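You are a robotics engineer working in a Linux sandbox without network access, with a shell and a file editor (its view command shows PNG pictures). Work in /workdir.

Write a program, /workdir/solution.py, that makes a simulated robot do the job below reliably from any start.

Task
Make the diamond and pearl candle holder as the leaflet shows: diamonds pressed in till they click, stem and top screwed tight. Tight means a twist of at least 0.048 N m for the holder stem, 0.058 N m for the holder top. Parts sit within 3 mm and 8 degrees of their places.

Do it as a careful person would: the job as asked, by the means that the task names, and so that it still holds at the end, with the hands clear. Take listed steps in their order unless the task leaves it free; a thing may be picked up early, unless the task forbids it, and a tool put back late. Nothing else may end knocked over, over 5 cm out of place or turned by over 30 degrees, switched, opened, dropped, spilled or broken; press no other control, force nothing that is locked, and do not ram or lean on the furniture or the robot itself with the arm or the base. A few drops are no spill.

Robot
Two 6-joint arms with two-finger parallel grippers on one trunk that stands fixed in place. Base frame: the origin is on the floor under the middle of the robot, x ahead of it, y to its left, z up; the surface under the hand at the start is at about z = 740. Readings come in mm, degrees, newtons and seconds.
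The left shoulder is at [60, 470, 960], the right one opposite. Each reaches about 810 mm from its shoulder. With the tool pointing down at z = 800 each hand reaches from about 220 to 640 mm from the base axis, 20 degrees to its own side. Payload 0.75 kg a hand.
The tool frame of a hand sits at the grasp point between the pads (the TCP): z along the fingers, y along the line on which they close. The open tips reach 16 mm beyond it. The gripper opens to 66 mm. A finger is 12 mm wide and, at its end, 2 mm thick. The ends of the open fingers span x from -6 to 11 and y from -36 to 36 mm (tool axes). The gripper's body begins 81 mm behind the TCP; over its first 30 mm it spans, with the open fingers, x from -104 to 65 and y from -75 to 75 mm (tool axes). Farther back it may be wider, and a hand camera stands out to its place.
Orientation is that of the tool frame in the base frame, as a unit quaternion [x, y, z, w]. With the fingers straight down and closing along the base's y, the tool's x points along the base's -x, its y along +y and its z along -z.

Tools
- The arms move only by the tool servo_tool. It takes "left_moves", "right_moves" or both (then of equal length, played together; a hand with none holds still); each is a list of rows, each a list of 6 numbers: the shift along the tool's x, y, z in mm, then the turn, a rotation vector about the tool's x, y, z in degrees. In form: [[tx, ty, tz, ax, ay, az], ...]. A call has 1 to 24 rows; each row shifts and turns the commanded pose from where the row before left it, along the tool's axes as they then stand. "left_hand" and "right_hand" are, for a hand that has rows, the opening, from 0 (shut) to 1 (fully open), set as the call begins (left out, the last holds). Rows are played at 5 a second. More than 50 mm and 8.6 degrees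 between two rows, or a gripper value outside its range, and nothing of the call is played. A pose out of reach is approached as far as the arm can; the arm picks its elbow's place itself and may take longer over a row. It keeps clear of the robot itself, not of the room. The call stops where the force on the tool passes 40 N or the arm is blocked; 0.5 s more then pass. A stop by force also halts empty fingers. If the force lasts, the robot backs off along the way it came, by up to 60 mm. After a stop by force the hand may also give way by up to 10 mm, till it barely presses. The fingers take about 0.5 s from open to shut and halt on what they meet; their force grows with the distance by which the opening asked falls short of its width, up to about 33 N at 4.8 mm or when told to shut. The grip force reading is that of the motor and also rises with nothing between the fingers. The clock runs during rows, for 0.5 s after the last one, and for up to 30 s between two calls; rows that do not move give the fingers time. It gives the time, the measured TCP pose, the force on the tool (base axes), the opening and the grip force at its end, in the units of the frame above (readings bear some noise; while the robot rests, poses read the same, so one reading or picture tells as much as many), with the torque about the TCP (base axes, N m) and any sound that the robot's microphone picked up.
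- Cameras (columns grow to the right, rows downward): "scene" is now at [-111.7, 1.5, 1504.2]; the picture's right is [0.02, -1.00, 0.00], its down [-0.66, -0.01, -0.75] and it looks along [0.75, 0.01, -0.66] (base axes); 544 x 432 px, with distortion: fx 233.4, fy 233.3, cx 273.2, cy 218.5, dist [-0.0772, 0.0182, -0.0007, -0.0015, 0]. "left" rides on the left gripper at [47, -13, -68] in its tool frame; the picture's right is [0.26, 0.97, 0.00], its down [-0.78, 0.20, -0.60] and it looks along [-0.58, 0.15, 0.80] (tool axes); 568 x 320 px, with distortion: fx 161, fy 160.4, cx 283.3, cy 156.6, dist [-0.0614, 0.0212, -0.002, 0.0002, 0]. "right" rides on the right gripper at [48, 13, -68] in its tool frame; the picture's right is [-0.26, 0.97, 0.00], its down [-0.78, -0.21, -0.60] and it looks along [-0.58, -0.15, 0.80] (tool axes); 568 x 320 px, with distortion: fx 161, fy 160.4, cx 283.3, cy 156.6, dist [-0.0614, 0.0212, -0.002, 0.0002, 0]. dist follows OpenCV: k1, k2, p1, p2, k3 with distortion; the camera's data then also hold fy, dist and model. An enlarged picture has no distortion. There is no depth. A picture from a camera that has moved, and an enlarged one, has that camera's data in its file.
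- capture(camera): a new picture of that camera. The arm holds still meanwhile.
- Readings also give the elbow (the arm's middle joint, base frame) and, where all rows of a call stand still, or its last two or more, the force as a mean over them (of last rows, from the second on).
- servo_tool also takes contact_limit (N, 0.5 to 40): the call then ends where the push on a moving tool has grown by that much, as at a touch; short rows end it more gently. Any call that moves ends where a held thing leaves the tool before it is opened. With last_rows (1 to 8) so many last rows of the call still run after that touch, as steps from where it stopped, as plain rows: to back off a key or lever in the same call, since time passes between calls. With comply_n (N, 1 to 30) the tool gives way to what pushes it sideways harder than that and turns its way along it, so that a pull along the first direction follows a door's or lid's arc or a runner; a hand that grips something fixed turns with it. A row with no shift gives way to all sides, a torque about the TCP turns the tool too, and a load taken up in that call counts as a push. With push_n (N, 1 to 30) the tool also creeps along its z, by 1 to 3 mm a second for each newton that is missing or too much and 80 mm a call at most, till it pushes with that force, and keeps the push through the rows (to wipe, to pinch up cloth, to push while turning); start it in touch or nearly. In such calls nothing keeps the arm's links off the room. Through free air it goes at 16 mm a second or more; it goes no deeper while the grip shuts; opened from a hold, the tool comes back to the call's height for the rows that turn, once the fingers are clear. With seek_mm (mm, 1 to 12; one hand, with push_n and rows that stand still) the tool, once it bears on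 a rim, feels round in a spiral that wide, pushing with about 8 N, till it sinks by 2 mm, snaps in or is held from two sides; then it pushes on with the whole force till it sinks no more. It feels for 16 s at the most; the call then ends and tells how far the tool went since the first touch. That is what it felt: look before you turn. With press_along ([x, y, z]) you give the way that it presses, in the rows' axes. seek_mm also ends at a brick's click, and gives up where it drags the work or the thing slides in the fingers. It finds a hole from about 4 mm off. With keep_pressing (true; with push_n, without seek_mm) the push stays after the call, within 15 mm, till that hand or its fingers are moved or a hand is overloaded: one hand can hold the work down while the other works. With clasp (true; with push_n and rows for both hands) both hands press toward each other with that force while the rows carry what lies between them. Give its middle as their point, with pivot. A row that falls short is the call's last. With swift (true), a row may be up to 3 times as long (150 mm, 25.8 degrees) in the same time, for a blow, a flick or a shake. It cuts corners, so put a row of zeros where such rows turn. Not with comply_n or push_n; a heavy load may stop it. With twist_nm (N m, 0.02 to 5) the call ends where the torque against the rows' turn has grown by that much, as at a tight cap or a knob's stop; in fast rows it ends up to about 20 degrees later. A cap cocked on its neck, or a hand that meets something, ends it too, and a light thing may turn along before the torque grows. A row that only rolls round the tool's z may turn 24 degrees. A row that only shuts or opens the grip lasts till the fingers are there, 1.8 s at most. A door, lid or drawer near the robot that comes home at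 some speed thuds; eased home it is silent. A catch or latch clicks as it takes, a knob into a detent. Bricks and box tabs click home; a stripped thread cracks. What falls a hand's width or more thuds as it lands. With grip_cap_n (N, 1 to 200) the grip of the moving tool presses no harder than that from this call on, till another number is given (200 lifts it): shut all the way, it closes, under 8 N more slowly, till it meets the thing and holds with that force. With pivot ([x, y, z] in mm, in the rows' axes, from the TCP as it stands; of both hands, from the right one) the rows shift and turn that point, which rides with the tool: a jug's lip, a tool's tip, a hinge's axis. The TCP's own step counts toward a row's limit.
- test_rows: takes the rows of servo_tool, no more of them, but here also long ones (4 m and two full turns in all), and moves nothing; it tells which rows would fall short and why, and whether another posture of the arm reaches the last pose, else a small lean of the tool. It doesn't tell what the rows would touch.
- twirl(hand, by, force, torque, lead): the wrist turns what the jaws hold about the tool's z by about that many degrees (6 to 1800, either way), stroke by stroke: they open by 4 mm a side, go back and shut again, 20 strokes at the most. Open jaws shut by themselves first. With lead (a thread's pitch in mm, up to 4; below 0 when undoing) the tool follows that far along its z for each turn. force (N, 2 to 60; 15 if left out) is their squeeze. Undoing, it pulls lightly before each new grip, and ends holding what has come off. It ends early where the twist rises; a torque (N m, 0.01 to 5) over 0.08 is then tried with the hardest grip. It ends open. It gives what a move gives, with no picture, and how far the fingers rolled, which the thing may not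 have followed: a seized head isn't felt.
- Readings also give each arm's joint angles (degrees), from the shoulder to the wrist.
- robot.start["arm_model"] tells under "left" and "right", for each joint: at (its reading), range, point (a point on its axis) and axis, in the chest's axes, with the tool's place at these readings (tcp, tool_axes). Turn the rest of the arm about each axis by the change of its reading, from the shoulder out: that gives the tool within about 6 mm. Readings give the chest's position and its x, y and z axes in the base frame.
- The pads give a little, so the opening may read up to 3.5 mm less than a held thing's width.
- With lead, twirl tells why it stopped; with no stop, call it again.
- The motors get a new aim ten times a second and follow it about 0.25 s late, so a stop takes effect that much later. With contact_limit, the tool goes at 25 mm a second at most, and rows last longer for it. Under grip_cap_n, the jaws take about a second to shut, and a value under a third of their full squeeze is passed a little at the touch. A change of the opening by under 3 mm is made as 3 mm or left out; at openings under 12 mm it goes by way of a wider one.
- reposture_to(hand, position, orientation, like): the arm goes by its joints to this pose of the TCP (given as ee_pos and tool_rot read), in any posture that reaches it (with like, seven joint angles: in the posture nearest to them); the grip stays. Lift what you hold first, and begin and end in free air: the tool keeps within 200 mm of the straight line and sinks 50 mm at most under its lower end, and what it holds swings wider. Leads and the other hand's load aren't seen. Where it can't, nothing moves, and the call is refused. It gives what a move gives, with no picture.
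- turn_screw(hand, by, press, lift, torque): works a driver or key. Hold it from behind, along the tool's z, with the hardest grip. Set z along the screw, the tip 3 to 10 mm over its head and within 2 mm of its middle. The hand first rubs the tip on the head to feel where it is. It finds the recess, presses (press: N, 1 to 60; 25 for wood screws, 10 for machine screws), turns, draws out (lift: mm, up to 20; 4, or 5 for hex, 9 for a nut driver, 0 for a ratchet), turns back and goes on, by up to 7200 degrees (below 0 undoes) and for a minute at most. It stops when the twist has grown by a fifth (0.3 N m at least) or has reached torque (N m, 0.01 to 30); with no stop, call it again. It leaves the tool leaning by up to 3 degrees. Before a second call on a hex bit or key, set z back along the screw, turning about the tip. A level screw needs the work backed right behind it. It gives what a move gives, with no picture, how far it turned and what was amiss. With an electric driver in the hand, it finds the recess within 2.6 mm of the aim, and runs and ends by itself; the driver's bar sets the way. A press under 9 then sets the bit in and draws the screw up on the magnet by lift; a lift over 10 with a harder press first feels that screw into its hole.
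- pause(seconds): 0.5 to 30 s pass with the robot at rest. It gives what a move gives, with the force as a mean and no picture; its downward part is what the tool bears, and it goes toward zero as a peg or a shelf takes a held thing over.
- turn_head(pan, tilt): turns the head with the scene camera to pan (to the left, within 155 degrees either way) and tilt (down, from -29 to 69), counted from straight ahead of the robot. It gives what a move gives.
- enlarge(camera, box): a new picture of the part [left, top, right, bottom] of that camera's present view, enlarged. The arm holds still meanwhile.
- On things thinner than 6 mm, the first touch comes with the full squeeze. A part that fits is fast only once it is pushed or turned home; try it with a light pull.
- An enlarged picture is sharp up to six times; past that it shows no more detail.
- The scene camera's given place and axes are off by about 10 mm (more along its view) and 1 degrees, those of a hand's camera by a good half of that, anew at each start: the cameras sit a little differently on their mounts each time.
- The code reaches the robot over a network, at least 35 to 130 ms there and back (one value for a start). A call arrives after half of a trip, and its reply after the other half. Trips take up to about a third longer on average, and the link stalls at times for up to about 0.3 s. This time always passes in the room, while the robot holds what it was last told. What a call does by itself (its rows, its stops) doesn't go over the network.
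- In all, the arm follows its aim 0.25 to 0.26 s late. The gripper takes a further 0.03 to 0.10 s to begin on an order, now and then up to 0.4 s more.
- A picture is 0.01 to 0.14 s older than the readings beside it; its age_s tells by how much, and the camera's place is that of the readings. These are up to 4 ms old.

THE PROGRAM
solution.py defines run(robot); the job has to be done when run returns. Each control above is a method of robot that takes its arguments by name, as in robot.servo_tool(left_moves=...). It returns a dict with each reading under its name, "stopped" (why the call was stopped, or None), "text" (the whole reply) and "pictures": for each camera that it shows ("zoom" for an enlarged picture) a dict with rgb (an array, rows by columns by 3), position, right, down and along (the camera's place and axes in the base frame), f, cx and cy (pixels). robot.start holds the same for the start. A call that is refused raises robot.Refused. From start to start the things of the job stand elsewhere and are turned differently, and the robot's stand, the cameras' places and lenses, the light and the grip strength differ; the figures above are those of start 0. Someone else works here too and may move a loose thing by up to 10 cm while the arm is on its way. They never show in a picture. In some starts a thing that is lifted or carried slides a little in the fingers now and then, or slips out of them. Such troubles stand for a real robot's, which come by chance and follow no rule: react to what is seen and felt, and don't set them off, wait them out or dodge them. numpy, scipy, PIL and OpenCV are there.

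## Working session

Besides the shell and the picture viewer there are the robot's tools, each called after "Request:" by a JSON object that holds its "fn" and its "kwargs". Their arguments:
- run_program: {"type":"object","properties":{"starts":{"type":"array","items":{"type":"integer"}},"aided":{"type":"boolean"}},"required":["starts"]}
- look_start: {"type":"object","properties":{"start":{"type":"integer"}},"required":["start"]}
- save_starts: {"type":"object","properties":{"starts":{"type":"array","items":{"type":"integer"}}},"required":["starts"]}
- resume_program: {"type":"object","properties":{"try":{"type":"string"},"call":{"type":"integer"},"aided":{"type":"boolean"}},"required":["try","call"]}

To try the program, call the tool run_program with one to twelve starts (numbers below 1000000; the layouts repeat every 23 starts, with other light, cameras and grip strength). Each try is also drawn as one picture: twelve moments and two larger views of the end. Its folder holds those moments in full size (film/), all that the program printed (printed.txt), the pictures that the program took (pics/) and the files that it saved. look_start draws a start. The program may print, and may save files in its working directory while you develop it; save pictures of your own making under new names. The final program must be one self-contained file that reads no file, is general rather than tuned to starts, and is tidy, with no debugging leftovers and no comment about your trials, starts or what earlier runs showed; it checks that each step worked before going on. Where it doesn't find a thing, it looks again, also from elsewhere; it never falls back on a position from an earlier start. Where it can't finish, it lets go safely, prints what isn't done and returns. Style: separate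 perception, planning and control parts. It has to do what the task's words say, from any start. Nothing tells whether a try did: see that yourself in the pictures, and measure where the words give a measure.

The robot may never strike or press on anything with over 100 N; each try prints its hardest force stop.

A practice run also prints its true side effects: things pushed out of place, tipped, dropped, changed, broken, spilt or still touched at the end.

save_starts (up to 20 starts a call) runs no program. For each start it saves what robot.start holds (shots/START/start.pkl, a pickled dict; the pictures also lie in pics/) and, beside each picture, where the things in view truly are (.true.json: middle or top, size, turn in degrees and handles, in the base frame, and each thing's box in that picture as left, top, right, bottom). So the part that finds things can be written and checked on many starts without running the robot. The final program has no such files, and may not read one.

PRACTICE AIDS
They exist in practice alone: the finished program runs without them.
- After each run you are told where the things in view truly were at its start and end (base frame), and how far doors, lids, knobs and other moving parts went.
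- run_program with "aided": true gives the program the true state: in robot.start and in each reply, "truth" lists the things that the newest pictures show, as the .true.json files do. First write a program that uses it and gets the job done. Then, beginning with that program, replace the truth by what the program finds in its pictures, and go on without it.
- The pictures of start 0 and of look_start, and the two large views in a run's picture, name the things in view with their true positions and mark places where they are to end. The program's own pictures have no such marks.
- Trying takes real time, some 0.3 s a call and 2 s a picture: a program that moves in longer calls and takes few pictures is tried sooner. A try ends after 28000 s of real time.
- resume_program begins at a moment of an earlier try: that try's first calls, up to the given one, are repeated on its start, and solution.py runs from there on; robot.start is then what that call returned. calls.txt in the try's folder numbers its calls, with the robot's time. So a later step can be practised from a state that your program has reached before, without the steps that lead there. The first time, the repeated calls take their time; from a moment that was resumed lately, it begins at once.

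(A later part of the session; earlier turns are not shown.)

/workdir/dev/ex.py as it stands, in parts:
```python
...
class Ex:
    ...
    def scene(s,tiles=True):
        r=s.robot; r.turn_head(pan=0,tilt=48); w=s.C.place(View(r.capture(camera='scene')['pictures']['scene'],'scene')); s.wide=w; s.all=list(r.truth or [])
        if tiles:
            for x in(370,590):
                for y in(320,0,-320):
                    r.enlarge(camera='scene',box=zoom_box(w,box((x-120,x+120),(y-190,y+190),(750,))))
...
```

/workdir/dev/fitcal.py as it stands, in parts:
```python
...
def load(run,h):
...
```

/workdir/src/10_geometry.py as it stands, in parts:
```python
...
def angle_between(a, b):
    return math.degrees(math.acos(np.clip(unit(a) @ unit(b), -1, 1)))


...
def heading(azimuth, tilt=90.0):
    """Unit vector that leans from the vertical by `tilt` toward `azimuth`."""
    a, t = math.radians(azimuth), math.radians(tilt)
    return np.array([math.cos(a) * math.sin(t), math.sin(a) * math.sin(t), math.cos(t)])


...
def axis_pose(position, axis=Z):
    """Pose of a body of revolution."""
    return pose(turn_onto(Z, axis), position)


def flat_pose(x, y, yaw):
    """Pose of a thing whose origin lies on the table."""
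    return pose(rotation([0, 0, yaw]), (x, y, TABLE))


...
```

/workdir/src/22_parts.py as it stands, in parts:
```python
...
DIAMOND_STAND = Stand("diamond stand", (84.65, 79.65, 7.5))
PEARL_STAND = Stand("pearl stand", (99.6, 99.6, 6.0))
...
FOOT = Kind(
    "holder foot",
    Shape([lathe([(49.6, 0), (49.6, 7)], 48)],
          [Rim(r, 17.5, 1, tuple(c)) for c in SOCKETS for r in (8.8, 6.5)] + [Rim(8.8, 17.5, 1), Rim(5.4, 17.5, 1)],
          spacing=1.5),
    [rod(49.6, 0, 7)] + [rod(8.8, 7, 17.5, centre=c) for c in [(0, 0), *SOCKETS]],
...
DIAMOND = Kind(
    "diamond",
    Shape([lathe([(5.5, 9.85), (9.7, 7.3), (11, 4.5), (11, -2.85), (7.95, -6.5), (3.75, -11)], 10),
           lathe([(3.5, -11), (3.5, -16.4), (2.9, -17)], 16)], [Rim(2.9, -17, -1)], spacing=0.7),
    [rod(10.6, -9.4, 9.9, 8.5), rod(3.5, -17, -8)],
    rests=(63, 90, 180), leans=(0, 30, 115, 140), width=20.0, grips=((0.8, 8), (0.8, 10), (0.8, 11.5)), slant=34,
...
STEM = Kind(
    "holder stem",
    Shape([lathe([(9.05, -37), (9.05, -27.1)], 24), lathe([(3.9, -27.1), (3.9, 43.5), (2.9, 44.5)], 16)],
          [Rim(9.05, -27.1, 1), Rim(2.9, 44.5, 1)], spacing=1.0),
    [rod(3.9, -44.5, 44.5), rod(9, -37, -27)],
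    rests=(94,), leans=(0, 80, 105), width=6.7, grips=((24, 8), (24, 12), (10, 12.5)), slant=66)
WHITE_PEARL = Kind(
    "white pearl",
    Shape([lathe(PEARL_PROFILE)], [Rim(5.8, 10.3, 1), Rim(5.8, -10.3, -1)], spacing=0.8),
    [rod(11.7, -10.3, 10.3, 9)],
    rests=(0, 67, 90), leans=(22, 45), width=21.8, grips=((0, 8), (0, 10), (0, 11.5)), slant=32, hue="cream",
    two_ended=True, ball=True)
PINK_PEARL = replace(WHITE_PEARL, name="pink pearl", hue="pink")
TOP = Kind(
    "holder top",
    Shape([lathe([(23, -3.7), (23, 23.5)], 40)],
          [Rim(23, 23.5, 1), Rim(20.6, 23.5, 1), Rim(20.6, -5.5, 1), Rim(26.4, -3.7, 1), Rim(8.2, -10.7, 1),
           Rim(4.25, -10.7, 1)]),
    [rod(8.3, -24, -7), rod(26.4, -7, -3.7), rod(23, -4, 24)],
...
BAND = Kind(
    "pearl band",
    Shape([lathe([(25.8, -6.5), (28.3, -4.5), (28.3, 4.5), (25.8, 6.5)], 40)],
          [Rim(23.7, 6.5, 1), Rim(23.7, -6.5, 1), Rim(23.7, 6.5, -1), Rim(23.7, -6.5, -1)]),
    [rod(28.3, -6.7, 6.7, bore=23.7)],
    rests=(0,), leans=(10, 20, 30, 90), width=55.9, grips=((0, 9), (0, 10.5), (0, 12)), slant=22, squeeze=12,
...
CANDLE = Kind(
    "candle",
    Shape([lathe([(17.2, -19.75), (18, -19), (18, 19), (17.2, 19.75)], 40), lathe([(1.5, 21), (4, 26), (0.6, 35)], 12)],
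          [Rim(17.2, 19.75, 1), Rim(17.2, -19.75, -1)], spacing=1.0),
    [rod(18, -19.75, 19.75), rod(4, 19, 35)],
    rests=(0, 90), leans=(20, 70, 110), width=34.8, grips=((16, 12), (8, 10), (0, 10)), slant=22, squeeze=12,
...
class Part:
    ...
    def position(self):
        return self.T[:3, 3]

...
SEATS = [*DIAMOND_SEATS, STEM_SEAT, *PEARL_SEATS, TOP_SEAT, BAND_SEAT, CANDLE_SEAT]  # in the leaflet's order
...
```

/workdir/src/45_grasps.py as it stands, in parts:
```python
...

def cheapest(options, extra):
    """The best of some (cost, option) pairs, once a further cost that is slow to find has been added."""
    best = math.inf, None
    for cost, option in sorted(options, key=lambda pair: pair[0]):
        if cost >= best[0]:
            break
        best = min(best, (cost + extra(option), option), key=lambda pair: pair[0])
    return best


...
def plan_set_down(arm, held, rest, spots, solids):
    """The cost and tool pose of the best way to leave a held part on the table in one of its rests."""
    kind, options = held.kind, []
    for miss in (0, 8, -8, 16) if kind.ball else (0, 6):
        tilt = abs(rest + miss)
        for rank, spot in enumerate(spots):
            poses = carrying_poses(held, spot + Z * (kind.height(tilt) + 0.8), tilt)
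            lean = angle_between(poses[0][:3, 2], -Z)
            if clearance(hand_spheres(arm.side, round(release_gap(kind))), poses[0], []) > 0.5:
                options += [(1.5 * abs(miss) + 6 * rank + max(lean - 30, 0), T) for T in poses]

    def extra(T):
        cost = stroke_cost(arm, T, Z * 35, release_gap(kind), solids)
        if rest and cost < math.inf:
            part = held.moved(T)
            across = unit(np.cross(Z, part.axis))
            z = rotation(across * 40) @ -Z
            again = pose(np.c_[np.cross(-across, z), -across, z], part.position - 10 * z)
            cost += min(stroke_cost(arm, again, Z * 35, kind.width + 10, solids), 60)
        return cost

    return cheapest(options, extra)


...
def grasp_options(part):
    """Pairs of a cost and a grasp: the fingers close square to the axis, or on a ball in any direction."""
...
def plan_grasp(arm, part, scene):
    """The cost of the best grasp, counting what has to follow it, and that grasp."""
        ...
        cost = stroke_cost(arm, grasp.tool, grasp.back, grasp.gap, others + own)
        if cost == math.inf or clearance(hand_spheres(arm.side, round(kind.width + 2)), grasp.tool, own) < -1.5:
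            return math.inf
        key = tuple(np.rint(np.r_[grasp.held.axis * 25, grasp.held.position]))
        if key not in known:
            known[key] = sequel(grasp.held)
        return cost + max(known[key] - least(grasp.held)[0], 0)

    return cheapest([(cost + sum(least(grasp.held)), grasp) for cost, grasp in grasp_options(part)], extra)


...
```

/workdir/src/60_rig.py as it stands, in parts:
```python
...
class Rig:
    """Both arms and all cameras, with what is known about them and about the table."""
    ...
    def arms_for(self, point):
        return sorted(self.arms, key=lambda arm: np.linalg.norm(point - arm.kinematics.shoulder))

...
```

```bash
cd /workdir; cat dev/e17.py dev/e18.py dev/e19.py; sed -n 1,200p dev/ex.py | cut -c1-260
```

```text
def run(robot):
    x=resumed(robot,'023_start3/p1.pkl'); r=x.robot; L,R=x.L,x.R; F=x.F
    S=np.array([330,4,839.]); t=min(x.things('white pearl'),key=lambda t:t['centre'][2]); c=np.array(t['centre']); c[2]+=.5
    G=x.grasps(R,c,(0,),np.array([3.5,0,8]),36,x.world(c))
    x.go(R,shifted(G,Z*35),36); R.descend(G); R.set_gap(0,5); held=inverse(R.pose)@pose(position=c); held[1,3]=0; R.move(shifted(G,Z*45),6)
    G=_carry(x,R,held,S+Z*22,45,30); R.zoom(S+box(*[(-25,25)]*3)); G=_align(x,R,G,held,'pearl',S[:2]); R.zoom(S+box(*[(-25,25)]*3))
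    x.say(R,R.move(shifted(G,-Z*38),2.5),'on'); R.set_gap(30); x.show('pearl','stem','foot'); R.move(shifted(G,Z*20),10); x.update(); _views(x,R,S-Z*10,25,3,130); x.park(R); x.save('t0')
    t=x.things('top')[0]; c=np.array(t['centre']); g=c+Z*14
    G=x.grasps(L,g,(0,10,-10,20,-20,30,-30),np.array([3.5,0,6]),62,x.world(c))
    x.go(L,shifted(G,Z*35),62); L.zoom(c+box(*[(-35,35)]*3)); x.say(L,L.descend(G),'down'); P(G[:3,3])
    x.say(L,L.set_gap(0,8,grip_cap_n=15),'shut'); held=inverse(L.pose)@pose(position=c-Z*24); P('held',held[:3,3])
    x.say(L,L.move(shifted(G,Z*45),6,rest=2),'lift'); L.zoom(transform(L.pose@held,box((-30,30),(-30,30),(0,48))))
    G=_carry(x,L,held,S+Z*8,15,60); L.zoom(S+box(*[(-40,40)]*3)); G=_align(x,L,G,held,'top',S[:2]); L.zoom(S+box(*[(-40,40)]*3))
    for z in(2,0,-2,-4,-6,-8):
        x.say(L,L.move(shifted(G,Z*(z-8)),3),z); x.show('top','foot')
    x.say(L,L.press(5,held[:3,3]),'press'); x.show('top','foot'); L.press(-5,held[:3,3],1,0); x.say(L,L.set_gap(58),'open'); x.show('top','foot'); L.move(shifted(G,Z*40),10); x.show('top','foot'); x.update(); _views(x,L,S+Z*15,40,3,150); x.save('t1')
def run(robot):
    x=resumed(robot,'024_start3/t1.pkl'); r=x.robot; L,R=x.L,x.R
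    def yaws():
        r.capture(camera='scene'); t={u['name']:u for u in r.truth}; s,f,m=t.get('holder top'),t.get('holder foot'),t.get('holder stem')
        return [(u['centre'],u['yaw'],u['tilt']) for u in (s,f,m) if u], wrap(s['yaw']-f['yaw']) if s and f else None
    q=max((posture(L.kinematics,pose(ori(y),[330,4,881.])) for y in range(0,360,10)),key=lambda q:-999 if q is None else -q[5]*L.kinematics.signs[5]); G=L.kinematics.forward(q); P(q)
    x.go(L,shifted(G,Z*30),58); L.descend(G,tries=1); P(*yaws())
    for k in range(4):
        x.say(L,L.set_gap(0,5,grip_cap_n=12),'shut'); a=L.joints[5]
        rep=L.spin(300,24 if k<2 else 8,twist_nm=.04); x.say(L,rep,'turned %.0f'%(a-L.joints[5])); P('    ',*yaws())
        if L.command is None: L.synchronise()
        L.set_gap(56,3); L.spin(-165-L.joints[5]*L.kinematics.signs[5])
        if rep['stopped']: break
    x.save('t2')
    for tw in(.04,.06,.08,.1,.13,.16,.2,.25,.3,.4):
        x.say(L,L.set_gap(0,5,grip_cap_n=20),'shut'); L.press(12,rows=2,rest=1); a=L.joints[5]
        rep=L.spin(48,2,twist_nm=tw); x.say(L,rep,'tw %.2f turned %.0f'%(tw,a-L.joints[5])); P('    ',*yaws())
        if L.command is None: L.synchronise()
        else: L.press(-12,rows=1,rest=0)
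        L.set_gap(56,3); L.spin(-165-L.joints[5]*L.kinematics.signs[5]); P('    ',*yaws())
        if tw==.1: x.save('t3')
def run(robot):
    x=resumed(robot,'025_start3/t3.pkl'); r=x.robot; L,R=x.L,x.R
    L.synchronise(); L.move(shifted(L.pose,Z*40),10); x.park(L); x.update(); S=np.array([*x.things('top')[0]['centre'][:2],878.]); P(S)
    t=x.things('band')[0]; c=np.array(t['centre']); _views(x,R,c,38,4,150); B=axis_pose(c,heading(-85,17))
    o=[]
    for yaw in(5,185):
        for t in range(-40,41,10):
            for lean in (0,):
                Rr=B[:3,:3]@ori(yaw+90,t); T=pose(Rr,c-Rr@[3.5,0,9]); q=posture(R.kinematics,T)
                if q is not None: o.append((abs(t),T,yaw,t,clearance(hand_spheres('right',66),T,x.world(c))))
    for k in o: P(k[2:])
    o=[k for k in o if k[4]>0] or o; G=min(o,key=lambda k:k[0])[1]
    x.go(R,shifted(G,Z*35),66); R.zoom(c+box(*[(-35,35)]*3)); x.say(R,R.descend(G,tries=1),'down'); P(G[:3,3]); x.say(R,R.set_gap(0,8,grip_cap_n=12),'shut'); held=inverse(R.pose)@B; held[1,3]=0; P(held)
    x.say(R,R.move(shifted(G,Z*45),6,rest=2),'lift'); R.zoom(transform(R.pose@held,box((-32,32),(-32,32),(-7,7))))
    G=_carry(x,R,held,S+Z*16,45,66); R.zoom(S+box(*[(-40,40)]*3)); G=_align(x,R,G,held,'band',S[:2]); R.zoom(S+box(*[(-40,40)]*3))
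    for z in(8,5,2,-2,-8,-14,-20):
        x.say(R,R.move(shifted(G,Z*(z-16)),3),z); x.show('band','foot')
    x.say(R,R.set_gap(66),'open'); x.show('band','foot'); R.move(shifted(G,Z*20),10); x.update(); _views(x,R,S-Z*15,40,2,150); x.save('b1')
    t=x.things('candle')[0]; t=[t for t in x.things('candle') if 'votive' in t['name']][0]; c=np.array(t['centre']); _views(x,R,c,35,4,140)
    G=x.grasps(R,c+Z*9,(0,10,-10,20,-20),np.array([3.5,0,12]),50,x.world(c))
    x.go(R,shifted(G,Z*35),50); R.zoom(c+box(*[(-30,30)]*3)); x.say(R,R.descend(G,tries=1),'down'); P(G[:3,3]); x.say(R,R.set_gap(0,8,grip_cap_n=12),'shut'); held=inverse(R.pose)@pose(position=c-Z*27.3); held[1,3]=0; P(held[:3,3])
    x.say(R,R.move(shifted(G,Z*45),6,rest=2),'lift'); R.zoom(transform(R.pose@held,box((-22,22),(-22,22),(0,55))))
    G=_carry(x,R,held,S+Z*8,40,45); R.zoom(S+box(*[(-40,40)]*3)); G=_align(x,R,G,held,'votive',S[:2]); R.zoom(S+box(*[(-40,40)]*3))
    for z in(0,-10,-20,-26,-30):
        x.say(R,R.move(shifted(G,Z*(z-8)),3),z); x.show('votive','foot')
    x.say(R,R.set_gap(44),'open'); x.show('votive','foot'); R.move(shifted(G,Z*20),10); x.update(); _views(x,R,S-Z*15,40,2,150); x.park(R); x.show('votive','band','top','foot'); r.enlarge(camera='scene',box=[227,250,318,322]); x.save('b2')
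DS=Shape([box((-84.65,84.65),(-79.65,79.65),(0,15))],contrast=1,spacing=4); PS=Shape([box((-99.6,99.6),(-99.6,99.6),(0,12))],contrast=1,spacing=4)
class Ex:
    def __init__(s,robot,state=None):
        s.robot=r=Logged(robot); s.C=Calibration(r.start); s.arms={h:Arm(r,h,s.C) for h in SIDES}; s.L,s.R=s.arms['left'],s.arms['right']
        s.solids=[ROBOT_PLATE,Solid(pose(position=(560,0,740)),(140,600,100)),Solid(pose(position=(760,0,740)),(100,600,400))]
    def things(s,name):
        return [x for x in s.robot.truth if name in x['name']] or [x for x in s.robot.start['truth'] if name in x['name']]
    def go(s,a,T,gap=None,solids=None):
        q=posture(a.kinematics,T,600); assert q is not None,T
        return a.follow(plan_route(a.kinematics,a.joints,q,hand_spheres(a.side,66),s.solids if solids is None else solids),gap,rest=1)
    def park(s,a): s.go(a,pose(ori(),[300,450*a.sign,980]))
    def aimed(s,a,point,dist,R,ray=(-.72,0,.69)):
        return pose(R,np.array(point)-R@(s.C.mount(a.side)[:3,3]+unit(ray)*dist))
    def scene(s,tiles=True):
        r=s.robot; r.turn_head(pan=0,tilt=48); w=s.C.place(View(r.capture(camera='scene')['pictures']['scene'],'scene')); s.wide=w; s.all=list(r.truth or [])
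        if tiles:
            for x in(370,590):
                for y in(320,0,-320):
                    r.enlarge(camera='scene',box=zoom_box(w,box((x-120,x+120),(y-190,y+190),(750,))))
    def marks(s):
        s.mark={}
        for h,n,S in(('left','diamond stand',DS),('right','pearl stand',PS)):
            t=s.things(n)[0]; s.mark[h]=(s.C.add_landmark(flat_pose(*t['centre'][:2],t['yaw']+90),(.3,.3,.3)),S)
    def sight(s,v,m,S):
        C=s.C; C.place(v); D=C.doubt(v,m); T=C.landmark(m); sd=np.sqrt(np.trace(D[3:,3:]))
        f=fit_shape([v],S,T,D*9,[r for r in(40,25,15,8,4) if r<5*sd]+[3,2,1.5]); f=fit_shape([v],S,f.T,(5,5,5,20,20,20),(2,1.5))
        P(v.camera,'sd %.1f sup %.2f n %d'%(sd,f.support,f.count),difference(f.T,T))
        if f.support>.45 and f.count>50: C.add(v,m,f)
    def goq(s,a,q,gap=None,solids=None):
        r=a.follow(plan_route(a.kinematics,a.joints,q,hand_spheres(a.side,66),s.solids if solids is None else solids),gap,rest=1)
        if r['stopped']: P('STOP',r['stopped'])
    def diverse(s,a,options,n,metric):
        chosen=[options[0]]
        while len(chosen)<n: chosen.append(max(options,key=lambda o:min(metric(o,c) for c in chosen)))
        out=[chosen.pop(0)]
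        while chosen: out.append(chosen.pop(int(np.argmin([effort(out[-1][0],c[0]) for c in chosen]))))
        return out
    def sight(s,v,m,S):
        C=s.C; C.place(v); T=C.landmark(m); f=locate(v,S,T,C.doubt(v,m),1.5); f=fit_shape([v],S,f.T,(5,5,5,20,20,20),(2,1.5))
        P(v.camera,m,'sup %.2f n %d'%(f.support,f.count),difference(f.T,T))
        if f.support>.6 and f.count>80: C.add(v,m,f)
    def fingers(s,a):
        v=a.zoom(transform(a.pose,box((0,),(-52,52),(-15,30)))); S=Shape(finger_ends(v.gap),contrast=1,spacing=.6)
        hid=lambda v,p:transform(inverse(v.hand),p)[:,2]<-15
        f=locate(v,S,v.hand,s.C.doubt(v,None),.5,hid); f=fit_shape([v],S,f.T,(5,5,5,20,20,20),(.6,.5),hid)
        P('fingers sup %.2f n %d'%(f.support,f.count),difference(f.T,v.hand))
        if f.support>.6: s.C.add(v,None,f)
    def calibrate(s,a,n=6):
        s.go(a,pose(ori(0,-15),[330,a.sign*330,900])); s.fingers(a)
        m,S=s.mark[a.side]; c=s.C.landmark(m)[:3,3]
        o=[v for d in(270,200) for v in viewpoints(a,c,d,(-.2,0,1),s.solids,hand_spheres(a.side,66)) if v[1][2]<-.6]
        for q,d in s.diverse(a,o,n,lambda u,v:effort(u[0],v[0])):
            s.goq(a,q); s.sight(a.zoom(transform(s.C.landmark(m),S.solids[0]*1.2)),m,S)
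        P([s.C.unknowns[k,a.side].value for k in('offsets','bend','mount')])
    def world(s,skip=None):
        out=[ROBOT_PLATE,Solid(pose(position=(770,0,740)),(100,600,400))]
        for t in s.all:
            c=np.array(t['centre']); z=np.array(t['size'])/2
            if skip is not None and np.linalg.norm(c-skip)<8: continue
            if 'pearl stand' in t['name']: c=np.array([c[0],c[1],746.]); z[2]=6
            if 'stand' in t['name']: out.append(Solid(pose(rotation([0,0,t['yaw']]),c),z))
            else: out.append(Solid(pose(position=c),(z[0],z[0],z[2]),True))
        return out
    def update(s):
        s.robot.capture(camera='scene'); new=list(s.robot.truth); s.all=new+[t for t in s.all if 'stand' in t['name'] and t['name'] not in [u['name'] for u in new]]; s.solids=s.world()
    def show(s,*names):
        s.robot.capture(camera='scene')
        for t in s.robot.truth:
            if any(n in t['name'] for n in names) and t['centre'][0]<420 and abs(t['centre'][1])<80: P('   T',t['name'],t['centre'],'yaw',t['yaw'],'tilt',t['tilt'],t['foot_top_z'])
    def say(s,a,r,tag=''):
        t=[l for l in r['text'].split('\n') if not l.startswith(('left_','right_','time:','chest','head pan','left joints','right joints','stops so far'))]
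        P(tag,'t%.0f'%r['time'],a.pose[:3,3],'F',a.force,'M',np.array(r[a.side+'_wrist_torque']),'gap',a.gap,'grip',r[a.side+'_grip_force'],' | '.join(t))
    def grasps(s,a,point,tilts,inhand,gap,solids,room=1.,back=40):
        out=[]
        for t in tilts:
            for yaw in range(0,360,10):
                R=ori(yaw,t); T=pose(R,point-R@inhand); q=posture(a.kinematics,T); up=posture(a.kinematics,shifted(T,Z*back))
                if q is None or up is None: continue
                c=clearance(hand_spheres(a.side,gap),T,solids)
                if c>room: out.append((abs(t)*2+effort(a.joints,q)*.2-min(c,6)*5,T,t,yaw,c))
        out.sort(key=lambda o:o[0]); P('grasp',out[0][2:]); return out[0][1]
    def foot_fit(s,a,T,hidden=None):
        v=a.zoom(transform(T,circle(56,10,8))); f=locate(v,FOOT,T,np.diag([1e-3,1e-3,9,9,9,1]),.6,hidden); P('foot',f.T[:3,3],azimuth_of(f.T[:3,0]),f.support); return f.T
    def look_foot(s,a,T):
        o=viewpoints(a,T[:3,3],150,(-.15,0,1),s.solids,hand_spheres(a.side,66),20); s.goq(a,o[0][0]); return s.foot_fit(a,T)
    def save(s,name):
        for g in s.C.sightings: g.view.rgb=None; g.view.__dict__.pop('gray',0); g.view.__dict__.pop('gradient',0)
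        d={k:v for k,v in s.__dict__.items() if k not in('robot','arms','L','R','C','wide','mark','solids')}
        d['cal']={k:u.value for k,u in s.C.unknowns.items()}; d['mounts']=s.C.mounts; d['trim']={h:a.trim for h,a in s.arms.items()}; d['model']=s.robot.start['arm_model']; d['pics']=_strip(s.robot.start)['pictures']
        _pickle.dump(d,open(name+'.pkl','wb')); P('SAVED',name,'call',s.robot.n)
def resumed(robot,file):
    d=_pickle.load(open('/workdir/runs/'+file,'rb')); robot.start['arm_model']=d.pop('model'); pics=d.pop('pics')
    robot.start['pictures']={k:dict(p,rgb=np.zeros((432,544,3) if k=='scene' else (320,568,3),np.uint8)) for k,p in pics.items()}
    x=Ex(robot); x.C.mounts=d.pop('mounts')
    for k,v in d.pop('cal').items():
        if k in x.C.unknowns: x.C.unknowns[k].value=v
    for h,t in d.pop('trim').items(): x.arms[h].trim=t
    x.__dict__.update(d); x.solids=x.world(); return x
FOOT=Shape([lathe([(49.6,0),(49.6,7)],48)],[Rim(r,17.5,1,tuple(c)) for c in circle(31,0,6)[:,:2] for r in(8.8,6.5)]+[Rim(8.8,17.5,1),Rim(5.4,17.5,1)],spacing=1.5)
def _views(x,a,c,rad,n=2,d=130):
    o=viewpoints(a,c,d,(-.15,0,1),x.solids,hand_spheres(a.side,66),15)
    for q,_ in x.diverse(a,o[:40],n,lambda u,v:angle_between(u[1],v[1])):
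        x.goq(a,q,66); a.zoom(c+box(*[(-rad,rad)]*3))
def _carry(x,a,held,P_,down,gap):
    best=[]
    for yaw in range(0,360,10):
        T=pose(rotation([0,0,yaw]),P_)@inverse(held); q=posture(a.kinematics,T); q2=posture(a.kinematics,shifted(T,-Z*down))
        if q is not None and q2 is not None and clearance(hand_spheres(a.side,gap),shifted(T,-Z*down),[ROBOT_PLATE])>5: best.append((effort(q,a.joints),T,yaw))
    G=min(best,key=lambda b:b[0])[1]
    x.go(a,shifted(G,Z*15),None,[Solid(s.T,s.half,s.round,45) for s in x.solids[2:]]+x.solids[:2]); a.descend(G,held[:3,3]); return G
def _near(x,name,p):
    x.robot.capture(camera='scene'); o=[t for t in x.robot.truth if name in t['name']]
    return min(o,key=lambda t:np.linalg.norm(np.array(t['centre'])-p)) if o else None
def _align(x,a,G,held,name,xy):
    for k in range(2):
        t=_near(x,name,(G@held)[:3,3])
        if t is None: P('unseen'); break
        e=np.r_[xy-np.array(t['centre'][:2]),0]; P('align',t['centre'],t['tilt'],e)
        if np.abs(e).max()<.6: break
        G=shifted(G,e+(a.pose@held-G@held)[:3,3]*[1,1,0]); a.descend(G,held[:3,3])
    return G
```

```bash
cd /workdir; python3 - <<'E'
import json,glob
for s in range(20):
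    t=json.load(open(glob.glob(f'shots/{s}/pics/*scene.true.json')[0]))['things']
    out=[]
    for x in t:
        n=x['name'].replace('large ','').replace('holder ','').replace('votive ','').replace('pearl band','band')
        if 'stand' in n or 'leaflet' in n: continue
        c=x['centre']
        out.append(f"{n[:2]}({c[0]:.0f},{c[1]:.0f},{c[2]:.0f})"+(f"t{x['tilt']}" if x['tilt'] else ''))
    print(s,' '.join(out))
E
cat runs/025_start3/o.txt | cut -c1-220 | head -60
```

```text
0 fo(524,-93,749) wh(456,-255,762) pi(441,-326,762) wh(522,-368,762) ba(602,-350,759) ca(540,-424,767) di(506,285,750)t90 di(474,121,761) di(344,57,750)t90 di(486,211,753)t114 di(423,141,750)t90 di(523,68,761) st(584,118,793) to(566,-268,776)
1 fo(555,-149,749) wh(465,-290,762) pi(465,-350,762) wh(557,-350,762) ba(582,-436,759) ca(462,-491,767) di(508,174,750)t90 di(409,-15,750)t90 di(465,18,761) di(556,243,750)t90 di(515,70,761) di(531,-36,749)t63 st(575,70,793) to(541,-286,776)
2 fo(556,-10,749) wh(495,-126,751)t67 pi(600,-304,762) wh(443,-329,762) ba(531,-312,759) ca(510,-379,767) di(518,331,750)t90 di(465,170,761) di(465,118,761) di(533,278,750)t90 di(382,137,750)t90 di(515,118,761) st(575,170,793) to(593,-195,776)
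3 fo(469,-4,749) wh(493,-123,762) pi(587,-206,762) wh(483,-356,750) ba(584,-313,755)t17 ca(506,-267,779) di(599,356,749)t63 di(465,220,761) di(465,168,761) di(457,335,749)t63 di(626,168,753)t180 di(515,168,761) st(575,220,793) to(520,107,764)
4 fo(574,-21,749) wh(536,-212,762) pi(501,-381,751)t90 wh(565,-319,762) ba(640,-384,747) ca(598,-241,779) di(588,277,750)t90 di(515,170,761) di(515,118,761) di(559,334,750)t90 di(475,126,754)t122 di(639,27,750)t90 st(625,170,793) to(623,-164,776)
5 fo(527,37,749) wh(514,-54,751)t113 pi(395,-278,750)t180 wh(452,-327,750) ba(537,-269,759) ca(590,-192,779) di(497,352,750)t90 di(465,220,761) di(333,171,750)t90 di(574,340,750)t90 di(515,220,761) di(515,168,761) st(575,220,793) to(569,-104,776)
6 fo(466,-73,749) wh(546,-278,762) pi(501,-348,762) wh(463,-314,762) ba(448,-452,747) ca(523,-426,767) di(467,271,750)t90 di(486,17,753)t180 di(609,30,750)t90 di(515,305,750)t90 di(515,120,761) di(590,-118,750)t90 st(575,120,793) to(575,-222,776)
7 fo(504,-50,749) wh(465,-158,762) pi(520,-259,762) wh(452,-254,762) ba(604,-348,759) ca(454,-396,758)t90 di(438,306,750)t90 di(410,149,753)t180 di(465,118,761) di(486,312,750)t90 di(515,170,761) di(543,47,750)t90 st(575,170,793) to(535,-154,776)
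8 fo(512,-13,749) wh(647,-191,750) pi(508,-303,762) wh(600,-383,750) ba(443,-361,754)t15 ca(516,-408,767) di(602,287,750)t90 di(406,227,749)t63 di(613,157,753)t116 di(494,314,750)t90 di(454,67,753)t180 di(595,40,750)t90 st(575,170,793) to(570,-152,776)
9 fo(498,15,749) wh(515,-171,762) pi(556,-317,750) wh(636,-324,750) ba(486,-239,759) ca(579,-250,779) di(592,359,750)t90 di(442,143,749)t63 di(515,168,761) di(506,367,750)t90 di(565,220,761) di(643,-41,750)t90 st(625,220,793) to(634,31,764)
10 fo(462,63,749) wh(500,-108,762) pi(482,-305,750) wh(534,-307,750) ba(427,-160,758)t24 ca(594,-232,779) di(514,414,750)t90 di(412,186,750)t90 di(657,241,750)t90 di(612,380,750)t90 di(425,353,749)t63 di(565,143,750)t90 st(575,270,793) to(573,-36,764)
11 fo(463,159,749) wh(451,-18,762) pi(469,-225,750) wh(525,-195,762) ba(436,-143,759) ca(605,-226,767) di(326,367,750)t90 di(412,329,753)t180 di(465,268,761) di(504,436,750)t90 di(515,320,761) di(515,268,761) st(575,320,793) to(552,25,763)t45
12 fo(534,18,749) wh(632,-184,762) pi(612,-328,750) wh(531,-251,762) ba(551,-358,747) ca(451,-340,758)t90 di(519,352,750)t90 di(499,118,750)t90 di(341,136,750)t90 di(604,340,749)t63 di(515,220,761) di(551,119,750)t90 st(575,220,793) to(577,-105,776)
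13 fo(460,-12,749) wh(516,-180,762) pi(606,-201,762) wh(469,-316,751)t90 ba(604,-303,758)t25 ca(521,-331,767) di(521,358,750)t90 di(409,133,750)t90 di(392,181,749)t63 di(588,359,750)t90 di(316,179,750)t90 di(590,-55,750)t90 st(575,220,793) to(523,-118,776)
14 fo(446,65,749) wh(500,-124,762) pi(442,-293,750) wh(466,-242,762) ba(551,-215,759) ca(539,-282,767) di(492,360,754)t122 di(465,270,761) di(465,218,761) di(633,296,750)t90 di(632,158,750)t90 di(528,175,750)t90 st(575,270,793) to(577,-19,764)
15 fo(524,-23,749) wh(454,-201,762) pi(465,-250,762) wh(455,-363,750) ba(523,-334,759) ca(604,-381,767) di(432,309,750)t90 di(465,170,761) di(460,27,750)t90 di(509,266,754)t122 di(515,170,761) di(575,64,750)t90 st(575,170,793) to(559,-134,764)
16 fo(568,-83,749) wh(538,-212,762) pi(482,-447,750) wh(559,-311,762) ba(488,-378,756)t21 ca(611,-452,767) di(460,131,754)t143 di(515,120,761) di(426,86,750)t90 di(580,290,750)t90 di(687,126,750)t90 di(565,68,761) st(625,120,793) to(615,-212,776)
17 fo(447,-23,749) wh(599,-181,762) pi(457,-186,762) wh(541,-193,762) ba(533,-270,759) ca(468,-355,758)t90 di(436,327,750)t90 di(434,222,754)t122 di(482,156,761) di(604,340,750)t90 di(527,212,761) di(593,56,750)t90 st(587,217,793) to(586,-112,776)
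18 fo(468,21,749) wh(662,-199,751)t113 pi(471,-191,762) wh(521,-324,751)t90 ba(449,-322,747) ca(523,-230,779) di(441,339,749)t63 di(465,220,761) di(465,168,761) di(451,361,750)t90 di(624,289,749)t63 di(575,130,750)t90 st(575,220,793) to(547,-144,776)
19 fo(473,-43,749) wh(478,-167,762) pi(523,-326,762) wh(460,-386,750) ba(451,-243,759) ca(552,-254,779) di(579,297,750)t90 di(427,155,754)t120 di(593,40,750)t90 di(439,317,750)t90 di(515,170,761) di(574,-6,750)t90 st(575,170,793) to(593,-195,776)
[ 59.91  42.03  59.95  -0.    78.02 159.91]
[([330.0, 4.0, 858.0], -112.0, 0), ([330.0, 4.0, 749.0], -179.0, 0), ([330.0, 4.0, 794.0], 160.0, 0)] 67.0
shut t668 [329.11   4.96 879.17] F [-0.29  0.28  3.48] M [ 0.29  0.13 -0.01] gap 45.1 grip 9.9 
turned 300 t672 [325.3    3.46 877.77] F [-2.1  3.   1.1] M [ 0.12 -0.08  0.08] gap 45.1 grip 9.4 
     [([328.0, 3.0, 857.0], -53.0, 0), ([327.0, 3.0, 749.0], 179.0, 0), ([327.0, 3.0, 794.0], 157.0, 0)] 128.0
shut t680 [326.6    4.76 876.38] F [-2.57  3.72  0.28] M [-0.13 -0.28 -0.01] gap 45.1 grip 10.0 
turned 300 t683 [325.4    3.46 875.97] F [-2.3  4.  -0.1] M [-0.26 -0.12  0.  ] gap 45.1 grip 9.3 
     [([328.0, 3.0, 857.0], 7.0, 1), ([325.0, 4.0, 750.0], 176.0, 1), ([326.0, 4.0, 795.0], 155.0, 1)] -169.0
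shut t691 [325.41   4.15 875.78] F [-3.11  3.78  0.15] M [-0.22 -0.3  -0.02] gap 45.1 grip 10.1 
turned 300 t703 [324.2    4.75 873.98] F [ 0.3 -1.9  2.7] M [0.35 0.17 0.02] gap 45.1 grip 9.3 
     [([325.0, 5.0, 855.0], 68.0, 0), ([325.0, 5.0, 749.0], 174.0, 0), ([325.0, 5.0, 794.0], 152.0, 0)] -106.0
shut t711 [325.19   4.26 873.87] F [-1.69  1.45  0.1 ] M [-0.06  0.04  0.02] gap 44.4 grip 9.4 
turned 175 t720 [328.3    7.46 873.76] F [-4.1  7.7  0.5] M [-0.28 -0.26 -0.05] gap 44.4 grip 10.1 stopped in row 23 (left hand): the torque grew by the amount asked; the commanded pose is now the measured one
     [([329.0, 7.0, 855.0], -107.0, 1), ([328.0, 7.0, 749.0], 172.0, 1), ([329.0, 7.0, 795.0], 150.0, 1)] 81.0
SAVED t2 call 28
shut t727 [326.9    6.43 873.69] F [ 3.04 -5.45 -0.21] M [0.04 0.05 0.06] gap 44.8 grip 18.6 
tw 0.04 turned 2 t730 [326.99   6.54 873.59] F [-3.8  8.2 -0.1] M [-0.31 -0.28 -0.06] gap 44.8 grip 18.5 stopped in row 3 (left hand): the torque grew by the amount asked; the commanded pose is now the measured one
     [([328.0, 8.0, 854.0], -109.0, 0), ([327.0, 8.0, 749.0], 171.0, 0), ([327.0, 8.0, 794.0], 150.0, 0)] 80.0
     [([327.0, 8.0, 854.0], -109.0, 0), ([327.0, 8.0, 749.0], 171.0, 0), ([327.0, 8.0, 794.0], 150.0, 0)] 80.0
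shut t736 [326.79   6.94 873.89] F [ 1.59 -3.05 -0.01] M [0.11 0.12 0.02] gap 44.8 grip 17.6 
tw 0.06 turned 2 t738 [327.09   7.14 873.98] F [-3.6  8.6  0.3] M [-0.35 -0.21 -0.11] gap 44.8 grip 17.2 stopped in row 3 (left hand): the torque grew by the amount asked; the commanded pose is now the measured one
     [([327.0, 8.0, 854.0], -110.0, 0), ([327.0, 8.0, 749.0], 171.0, 0), ([327.0, 8.0, 794.0], 150.0, 0)] 79.0
     [([327.0, 8.0, 854.0], -110.0, 0), ([327.0, 8.0, 749.0], 171.0, 0), ([327.0, 8.0, 794.0], 150.0, 0)] 79.0
shut t744 [326.99   7.42 874.2 ] F [ 1.53 -2.85  0.11] M [0.13 0.14 0.03] gap 44.4 grip 17.6 
tw 0.08 turned 4 t746 [327.09   7.53 874.19] F [-4.4  8.4 -0.3] M [-0.32 -0.27 -0.03] gap 44.4 grip 17.7 stopped in row 3 (left hand): the torque grew by the amount asked; the commanded pose is now the measured one
     [([327.0, 8.0, 854.0], -114.0, 0), ([327.0, 8.0, 749.0], 171.0, 0), ([327.0, 8.0, 794.0], 150.0, 0)] 75.0
     [([327.0, 8.0, 854.0], -114.0, 0), ([327.0, 8.0, 749.0], 171.0, 0), ([327.0, 8.0, 794.0], 150.0, 0)] 75.0
shut t752 [326.89   7.93 874.49] F [ 1.47 -2.63 -0.07] M [0.1  0.09 0.03] gap 44.0 grip 19.0 
tw 0.10 turned 10 t756 [326.99   8.03 874.49] F [-4.8  9.1 -0.3] M [-0.29 -0.3  -0.03] gap 44.0 grip 19.1 stopped in row 6 (left hand): the torque grew by the amount asked; the commanded pose is now the measured one
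     [([327.0, 8.0, 854.0], -123.0, 0), ([327.0, 8.0, 749.0], 171.0, 0), ([327.0, 8.0, 794.0], 150.0, 0)] 66.0
     [([327.0, 8.0, 854.0], -123.0, 0), ([327.0, 8.0, 749.0], 171.0, 0), ([327.0, 8.0, 794.0], 149.0, 0)] 66.0
SAVED t3 call 60
shut t762 [326.67   8.23 874.78] F [ 1.21 -2.32 -0.2 ] M [ 0.15  0.07 -0.02] gap 45.1 grip 17.9 
tw 0.13 turned 9 t766 [326.88   8.33 874.69] F [-4.5  7.5  0.4] M [-0.26 -0.32 -0.01] gap 45.1 grip 17.9 stopped in row 6 (left hand): the torque grew by the amount asked; the commanded pose is now the measured one
     [([327.0, 8.0, 854.0], -132.0, 0), ([327.0, 8.0, 749.0], 171.0, 0), ([327.0, 8.0, 794.0], 149.0, 0)] 57.0
     [([327.0, 8.0, 854.0], -132.0, 0), ([327.0, 8.0, 749.0], 171.0, 0), ([327.0, 8.0, 794.0], 149.0, 0)] 57.0
shut t772 [326.69   7.92 874.7 ] F [ 3.71 -6.34 -0.21] M [0.12 0.1  0.  ] gap 45.1 grip 18.0 
tw 0.16 turned 12 t777 [326.58   8.43 874.59] F [-4.6  8.1 -0.3] M [-0.33 -0.41 -0.09] gap 45.1 grip 18.1 stopped in row 9 (left hand): the torque grew by the amount asked; the commanded pose is now the measured one
     [([327.0, 9.0, 854.0], -144.0, 0), ([327.0, 9.0, 749.0], 170.0, 0), ([327.0, 9.0, 794.0], 149.0, 0)] 46.0
     [([327.0, 9.0, 854.0], -144.0, 0), ([327.0, 9.0, 749.0], 170.0, 0), ([327.0, 9.0, 794.0], 149.0, 0)] 46.0
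shut t782 [326.18   8.22 874.5 ] F [ 1.27 -2.36 -0.13] M [0.11 0.14 0.01] gap 44.4 grip 17.4 
tw 0.20 turned 5 t785 [326.18   8.52 874.5 ] F [-4.9  7.6  0.3] M [-0.27 -0.29 -0.02] gap 44.4 grip 17.3 stopped in row 4 (left hand): the torque grew by the amount asked; the commanded pose is now the measured one
     [([327.0, 9.0, 854.0], -148.0, 0), ([327.0, 9.0, 749.0], 170.0, 0), ([327.0, 9.0, 794.0], 148.0, 0)] 42.0
     [([327.0, 9.0, 854.0], -148.0, 0), ([327.0, 9.0, 749.0], 170.0, 0), ([327.0, 9.0, 794.0], 148.0, 0)] 42.0
shut t791 [326.08   8.62 874.7 ] F [ 1.51 -2.5  -0.05] M [0.08 0.09 0.02] gap 45.1 grip 19.1 
tw 0.25 turned 13 t795 [326.17   8.92 874.3 ] F [-5.3  8.5 -1. ] M [-0.29 -0.28 -0.13] gap 44.8 grip 17.9 stopped in row 9 (left hand): the torque grew by the amount asked; the commanded pose is now the measured one
     [([327.0, 9.0, 854.0], -157.0, 0), ([327.0, 9.0, 749.0], 169.0, 0), ([327.0, 9.0, 794.0], 149.0, 0)] 34.0
     [([326.0, 9.0, 854.0], -157.0, 0), ([326.0, 9.0, 749.0], 169.0, 0), ([326.0, 9.0, 794.0], 149.0, 0)] 34.0
shut t801 [325.98   9.12 874.5 ] F [ 1.61 -2.67  0.04] M [0.06 0.07 0.03] gap 45.1 grip 18.3 
tw 0.30 turned 3 t803 [325.97   9.33 874.6 ] F [-4.4  9.   0.3] M [-0.29 -0.32 -0.15] gap 45.1 grip 18.7 stopped in row 4 (left hand): the torque grew by the amount asked; the commanded pose is now the measured one
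     [([327.0, 9.0, 854.0], -159.0, 0), ([327.0, 9.0, 749.0], 169.0, 0), ([327.0, 9.0, 794.0], 148.0, 0)] 32.0
     [([326.0, 9.0, 854.0], -159.0, 0), ([326.0, 9.0, 749.0], 169.0, 0), ([326.0, 9.0, 794.0], 148.0, 0)] 32.0
shut t809 [325.97   9.22 874.9 ] F [-1.54  2.84  0.09] M [-0.17 -0.35 -0.03] gap 44.8 grip 18.1 
tw 0.40 turned 45 t818 [328.58  12.43 871.1 ] F [ 2.5 -4.4  7.9] M [ 0.12 -0.1   0.42] gap 44.4 grip 18.8 
     [([329.0, 14.0, 854.0], 174.0, 0), ([329.0, 14.0, 749.0], 149.0, 0), ([329.0, 14.0, 794.0], 128.0, 0)] 25.0
     [([329.0, 15.0, 854.0], 171.0, 0), ([329.0, 15.0, 749.0], 147.0, 0), ([329.0, 15.0, 794.0], 125.0, 0)] 24.0
```

```bash
cd /workdir; cat > dev/t16.py <<'E'
# offline: plan_grasp for all parts of all layouts, from the truth
exec(open('/workdir/dev/lib.py').read())
KINDS={'holder foot':FOOT,'large white pearl':WHITE_PEARL,'large pink pearl':PINK_PEARL,'pearl band':BAND,'votive candle':CANDLE,'large diamond':DIAMOND,'holder stem':STEM,'holder top':TOP}
OFF={FOOT:-9,DIAMOND:3.6,CANDLE:-7.6}
def truth_part(t,az=None):
    k=KINDS[t['name']]; ax=heading(t['yaw'] if az is None else az,t['tilt'])
    T=axis_pose(np.array(t['centre'])+ax*OFF.get(k,0),ax)
    if k is FOOT: T=flat_pose(*t['centre'][:2],t['yaw'])
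    return Part(k,T)
class Fake:
    def __init__(s,st): s.start=st
def setup(s):
    st=pickle.load(open(f'/workdir/shots/{s}/start.pkl','rb')); rig=Rig(Fake(st)); sc=rig.scene
    tr=json.load(open(glob.glob(f'/workdir/shots/{s}/pics/*scene.true.json')[0]))['things']
    for t in tr:
        if t['name']=='diamond stand': sc.stands[DIAMOND_STAND]=flat_pose(*t['centre'][:2],t['yaw']+90)
        elif t['name']=='pearl stand': sc.stands[PEARL_STAND]=flat_pose(*t['centre'][:2],t['yaw']+90)
        elif t['name']=='holder foot': sc.foot=truth_part(t)
        elif t['name'] in KINDS: sc.loose.append(truth_part(t))
    return rig
if __name__=='__main__':
  for s in map(int,sys.argv[1:]):
    rig=setup(s); sc=rig.scene; out=[]
    def plan(p):
        t0=time.time(); r=[]
        for a in rig.arms_for(p.position):
            c,g=plan_grasp(a,p,sc); r.append((c,g,a))
            if g: break
        c,g,a=r[-1]
        out.append('%s%s t%.0f:%s'%(p.kind.name.split()[-1][:2],a.side[0].upper(),angle_between(p.axis,Z),'NONE %s'%p.position if g is None else '%.0f/%.0f/%.0f'%(c,angle_between(g.tool[:3,2],-Z),angle_between(g.held.axis,-Z)))+('(%.0fs)'%(time.time()-t0) if time.time()-t0>3 else ''))
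    plan(sc.foot); sc.foot=Part(FOOT,flat_pose(335,0,s*7))
    for seat in SEATS:
        p=min((p for p in sc.loose if p.kind is seat.kind),key=lambda p:p.position[0]); plan(p); sc.loose.remove(p); sc.mounted.append(seat)
    print(s,' | '.join(out),flush=True)
E
timeout 550 python3 dev/t16.py 0 1 2
```

```text
0 foR t0:20/15/15 | diL t90:188/10/90(5s) | diL t90:175/15/75(38s) | diL t0:14/20/20 | diL t114:191/27/89(39s) | diL t90:166/0/90(18s) | diL t0:15/20/20 | stL t0:26/25/25 | peR t0:10/0/0 | peR t0:10/0/0 | peR t0:11/0/0 | toR t0:9/0/0 | baR t0:24/0/0(5s) | caR t0:10/0/0
1 foR t0:20/15/15 | diR t90:181/10/90(34s) | diL t0:15/20/20 | diL t90:167/15/75(19s) | diL t0:14/20/20 | diR t63:29/30/33 | diL t90:168/0/90(42s) | stL t0:32/30/30 | peR t0:10/0/0 | peR t0:11/0/0(3s) | peR t0:11/0/0 | toR t0:9/0/0 | baR t0:19/0/0(5s) | caR t0:10/0/0
2 foR t0:48/30/30 | diL t90:166/0/90(38s) | diL t0:15/20/20(4s) | diL t0:15/20/20 | diL t90:166/0/90(11s) | diL t0:13/20/20 | diL t90:167/0/90(11s) | stL t0:19/15/15 | peR t0:10/0/0 | peR t0:18/8/8(5s) | peR t67:201/8/59(17s) | toR t0:21/15/15 | baR t0:19/0/0(3s) | caR t0:10/0/0
```

```bash
cd /workdir; python3 - <<'E'
import re
p='src/45_grasps.py'; s=open(p).read()
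s=s.replace('''def cheapest(options, extra):
    """The best of some (cost, option) pairs, once a further cost that is slow to find has been added."""
    best = math.inf, None
    for cost, option in sorted(options, key=lambda pair: pair[0]):
        if cost >= best[0]:
            break
''','''def cheapest(options, extra, slack=0.0):
    """The best, or within `slack` of it, of some (cost, option) pairs once a slower further cost is added."""
    best = math.inf, None
    for cost, option in sorted(options, key=lambda pair: pair[0]):
        if cost + slack >= best[0]:
            break
''')
s=s.replace("    return cheapest(options, extra)\n","    return cheapest(options, extra, 20)\n")
s=s.replace("for cost, grasp in grasp_options(part)], extra)","for cost, grasp in grasp_options(part)], extra, 15)")
open(p,'w').write(s)
E
timeout 280 python3 dev/t16.py 0 1 2 3 4 5 6 7 8 9 > /tmp/a.txt & cd /workdir; timeout 280 python3 dev/t16.py 10 11 12 13 14 15 16 17 18 19 > /tmp/b.txt; wait; cat /tmp/a.txt /tmp/b.txt
```

```text
0 foR t0:25/8/8 | diL t90:188/10/90 | diL t90:178/8/82(8s) | diL t0:15/20/20 | diL t114:191/27/89(8s) | diL t90:166/0/90 | diL t0:20/20/20 | stL t0:31/20/20 | peR t0:10/0/0 | peR t0:11/0/0 | peR t0:11/0/0 | toR t0:9/0/0 | baR t0:25/0/0 | caR t0:10/0/0
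1 foR t0:23/8/8 | diR t90:181/0/90(7s) | diL t0:19/20/20 | diL t90:171/8/82 | diL t0:19/20/20 | diR t63:29/30/33 | diL t90:168/0/90 | stL t0:33/30/30 | peR t0:10/0/0 | peR t0:11/0/0 | peR t0:11/0/0 | toR t0:9/0/0 | baR t0:23/0/0 | caR t0:11/0/0
2 foR t0:48/30/30 | diL t90:166/0/90 | diL t0:16/20/20 | diL t0:15/20/20 | diL t90:166/0/90 | diL t0:15/20/20 | diL t90:167/0/90 | stL t0:25/8/8 | peR t0:10/0/0 | peR t0:20/0/0 | peR t67:202/8/59 | toR t0:24/15/15 | baR t0:22/0/0 | caR t0:10/0/0
3 foR t0:29/20/20 | diL t63:22/30/33 | diL t0:16/20/20 | diL t0:15/20/20 | diL t0:14/20/20 | diL t63:83/31/33 | diL t180:506/20/160 | stL t0:21/8/8 | peR t0:10/0/0 | peR t0:27/8/8 | peR t0:15/0/0 | toL t0:21/8/8 | baR t17:22/17/0 | caR t0:9/0/0
4 foR t0:52/30/30 | diL t122:170/30/92 | diL t0:16/20/20 | diL t0:15/20/20 | diL t90:166/0/90 | diL t90:173/8/98 | diR t90:NONE [639.44  30.57 750.  ] | stL t0:31/25/25 | peR t0:8/0/0 | peR t90:181/30/60 | peR t0:8/0/0 | toR t0:32/25/25 | baR t0:32/8/8 | caR t0:21/8/8
5 foL t0:33/25/25 | diL t90:167/0/90 | diL t0:16/20/20 | diL t90:167/0/90 | diL t0:14/20/20 | diL t0:14/20/20 | diL t90:167/0/90 | stL t0:19/8/8 | peR t0:11/0/0 | peR t180:11/0/0 | peR t113:319/30/83 | toR t0:29/20/20 | baR t0:22/0/0 | caR t0:25/15/15
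6 foR t0:18/0/0 | diL t90:166/0/90 | diL t180:349/30/150(4s) | diL t90:166/0/90 | diL t0:14/20/20 | diR t90:205/22/70 | diR t90:NONE [612.05  31.91 750.  ] | stL t0:28/20/20 | peR t0:8/0/0 | peR t0:8/0/0 | peR t0:8/0/0 | toR t0:20/8/8 | baR t0:24/0/0 | caR t0:10/0/0
7 foR t0:24/15/15 | diL t180:345/30/150(8s) | diL t90:165/0/90 | diL t0:14/20/20 | diL t90:166/0/90 | diL t0:14/20/20 | diL t90:174/30/60 | stL t0:25/8/8 | peR t0:10/0/0 | peR t0:10/0/0 | peR t0:10/0/0 | toR t0:20/0/0 | baR t0:25/0/0 | caR t90:189/36/60
8 foR t0:32/25/25 | diL t63:28/30/33 | diL t180:344/30/150(5s) | diL t90:165/0/90 | diL t90:228/35/61(4s) | diL t90:180/15/105 | diR t116:NONE [615.8  155.38 751.42] | stL t0:25/8/8 | peR t0:13/0/0 | peR t0:10/0/0 | peL t0:NONE [ 647. -191.  750.] | toR t0:25/15/15 | baR t15:20/16/1 | caR t0:10/0/0
9 foL t0:32/25/25 | diL t63:52/31/33 | diL t90:165/0/90 | diL t0:14/20/20 | diL t0:14/20/20 | diL t90:168/0/90 | diL t90:NONE [641.77 -44.38 750.  ] | stL t0:29/20/20 | peR t0:8/0/0 | peR t0:11/0/0 | peR t0:29/8/8 | toL t0:207/48/48 | baR t0:9/0/0 | caR t0:18/0/0
10 foL t0:19/8/8 | diL t90:182/10/90(3s) | diL t63:27/30/33 | diL t90:166/0/90 | diL t90:182/20/110(4s) | diL t90:173/8/98(3s) | diL t90:223/18/105 | stL t0:14/0/0 | peR t0:22/0/0 | peR t0:11/0/0 | peR t0:11/0/0 | toR t0:42/30/30 | baR t24:26/20/4 | caR t0:21/8/8
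11 foL t0:8/0/0 | diL t90:169/0/90 | diL t180:345/30/150(8s) | diL t0:14/20/20 | diL t90:167/0/90 | diL t0:14/20/20 | diL t0:15/20/20 | stL t0:9/0/0 | peR t0:25/15/15 | peR t0:13/0/0 | peR t0:12/0/0 | toR t45:37/45/0 | baR t0:12/0/0 | caR t0:25/15/15
12 foL t0:41/30/30 | diL t90:166/0/90 | diL t90:175/30/60(5s) | diL t0:14/20/20 | diL t90:165/0/90 | diL t90:222/25/68(9s) | diL t63:165/8/71 | stL t0:20/8/8 | peR t0:10/0/0 | peR t0:23/0/0 | peR t0:37/25/25 | toR t0:31/20/20 | baR t0:22/0/0 | caR t90:173/30/60
13 foR t0:30/20/20 | diL t90:165/0/90 | diL t63:25/30/33 | diL t90:166/0/90 | diL t90:166/0/90 | diL t90:167/0/90 | diL t90:NONE [592.72 -57.36 750.  ] | stL t0:19/8/8 | peR t90:205/31/60 | peR t0:27/15/15 | peR t0:11/0/0 | toR t0:21/8/8 | baR t25:43/12/22 | caR t0:12/0/0
14 foL t0:16/0/0 | diL t0:16/20/20 | diL t0:15/20/20 | diL t122:168/30/92 | diL t90:172/0/90(3s) | diL t90:177/30/60 | diL t90:192/13/82 | stL t0:14/0/0 | peR t0:11/0/0 | peR t0:11/0/0 | peR t0:18/0/0 | toR t0:53/30/30 | baR t0:23/0/0 | caR t0:10/0/0
15 foR t0:35/25/25 | diL t90:167/0/90 | diL t90:172/20/70 | diL t0:14/20/20 | diL t122:167/30/92 | diL t0:14/20/20 | diL t90:207/25/65 | stL t0:25/8/8 | peR t0:10/0/0 | peR t0:10/0/0 | peR t0:11/0/0 | toR t0:24/15/15 | baR t0:22/0/0 | caR t0:13/0/0
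16 foR t0:35/25/25 | diL t90:166/0/90 | diL t143:182/30/113(6s) | diL t0:14/20/20 | diL t0:26/25/25 | diL t90:172/8/98 | diR t90:NONE [687.81 122.49 750.  ] | stL t0:39/30/30 | peR t0:11/0/0 | peR t0:11/0/0 | peR t0:11/0/0 | toR t0:27/15/15 | baR t21:20/15/6 | caR t0:14/0/0
17 foR t0:24/8/8 | diL t122:168/30/92 | diL t90:167/0/90 | diL t0:14/20/20 | diL t0:14/20/20 | diL t90:228/39/61(5s) | diL t90:170/8/82 | stL t0:20/8/8 | peR t0:15/0/0 | peR t0:10/0/0 | peR t0:31/15/15 | toR t0:30/25/25 | baR t0:23/0/0 | caR t90:175/30/60
18 foL t0:25/15/15 | diL t63:207/8/68 | diL t90:166/0/90 | diL t0:13/20/20 | diL t0:13/20/20 | diL t90:284/21/98 | diL t63:175/15/78 | stL t0:20/8/8 | peR t90:187/30/60 | peR t0:10/0/0 | peR t113:365/35/62 | toR t0:20/8/8 | baR t0:23/0/0 | caR t0:10/0/0
19 foR t0:25/8/8 | diL t120:221/30/96(26s) | diL t90:167/0/90 | diL t0:14/20/20 | diR t90:232/39/55(4s) | diL t90:168/0/90 | diL t90:239/39/67 | stL t0:25/8/8 | peR t0:11/0/0 | peR t0:10/0/0 | peR t0:10/0/0 | toR t0:24/15/15 | baR t0:22/0/0 | caR t0:9/0/0
```

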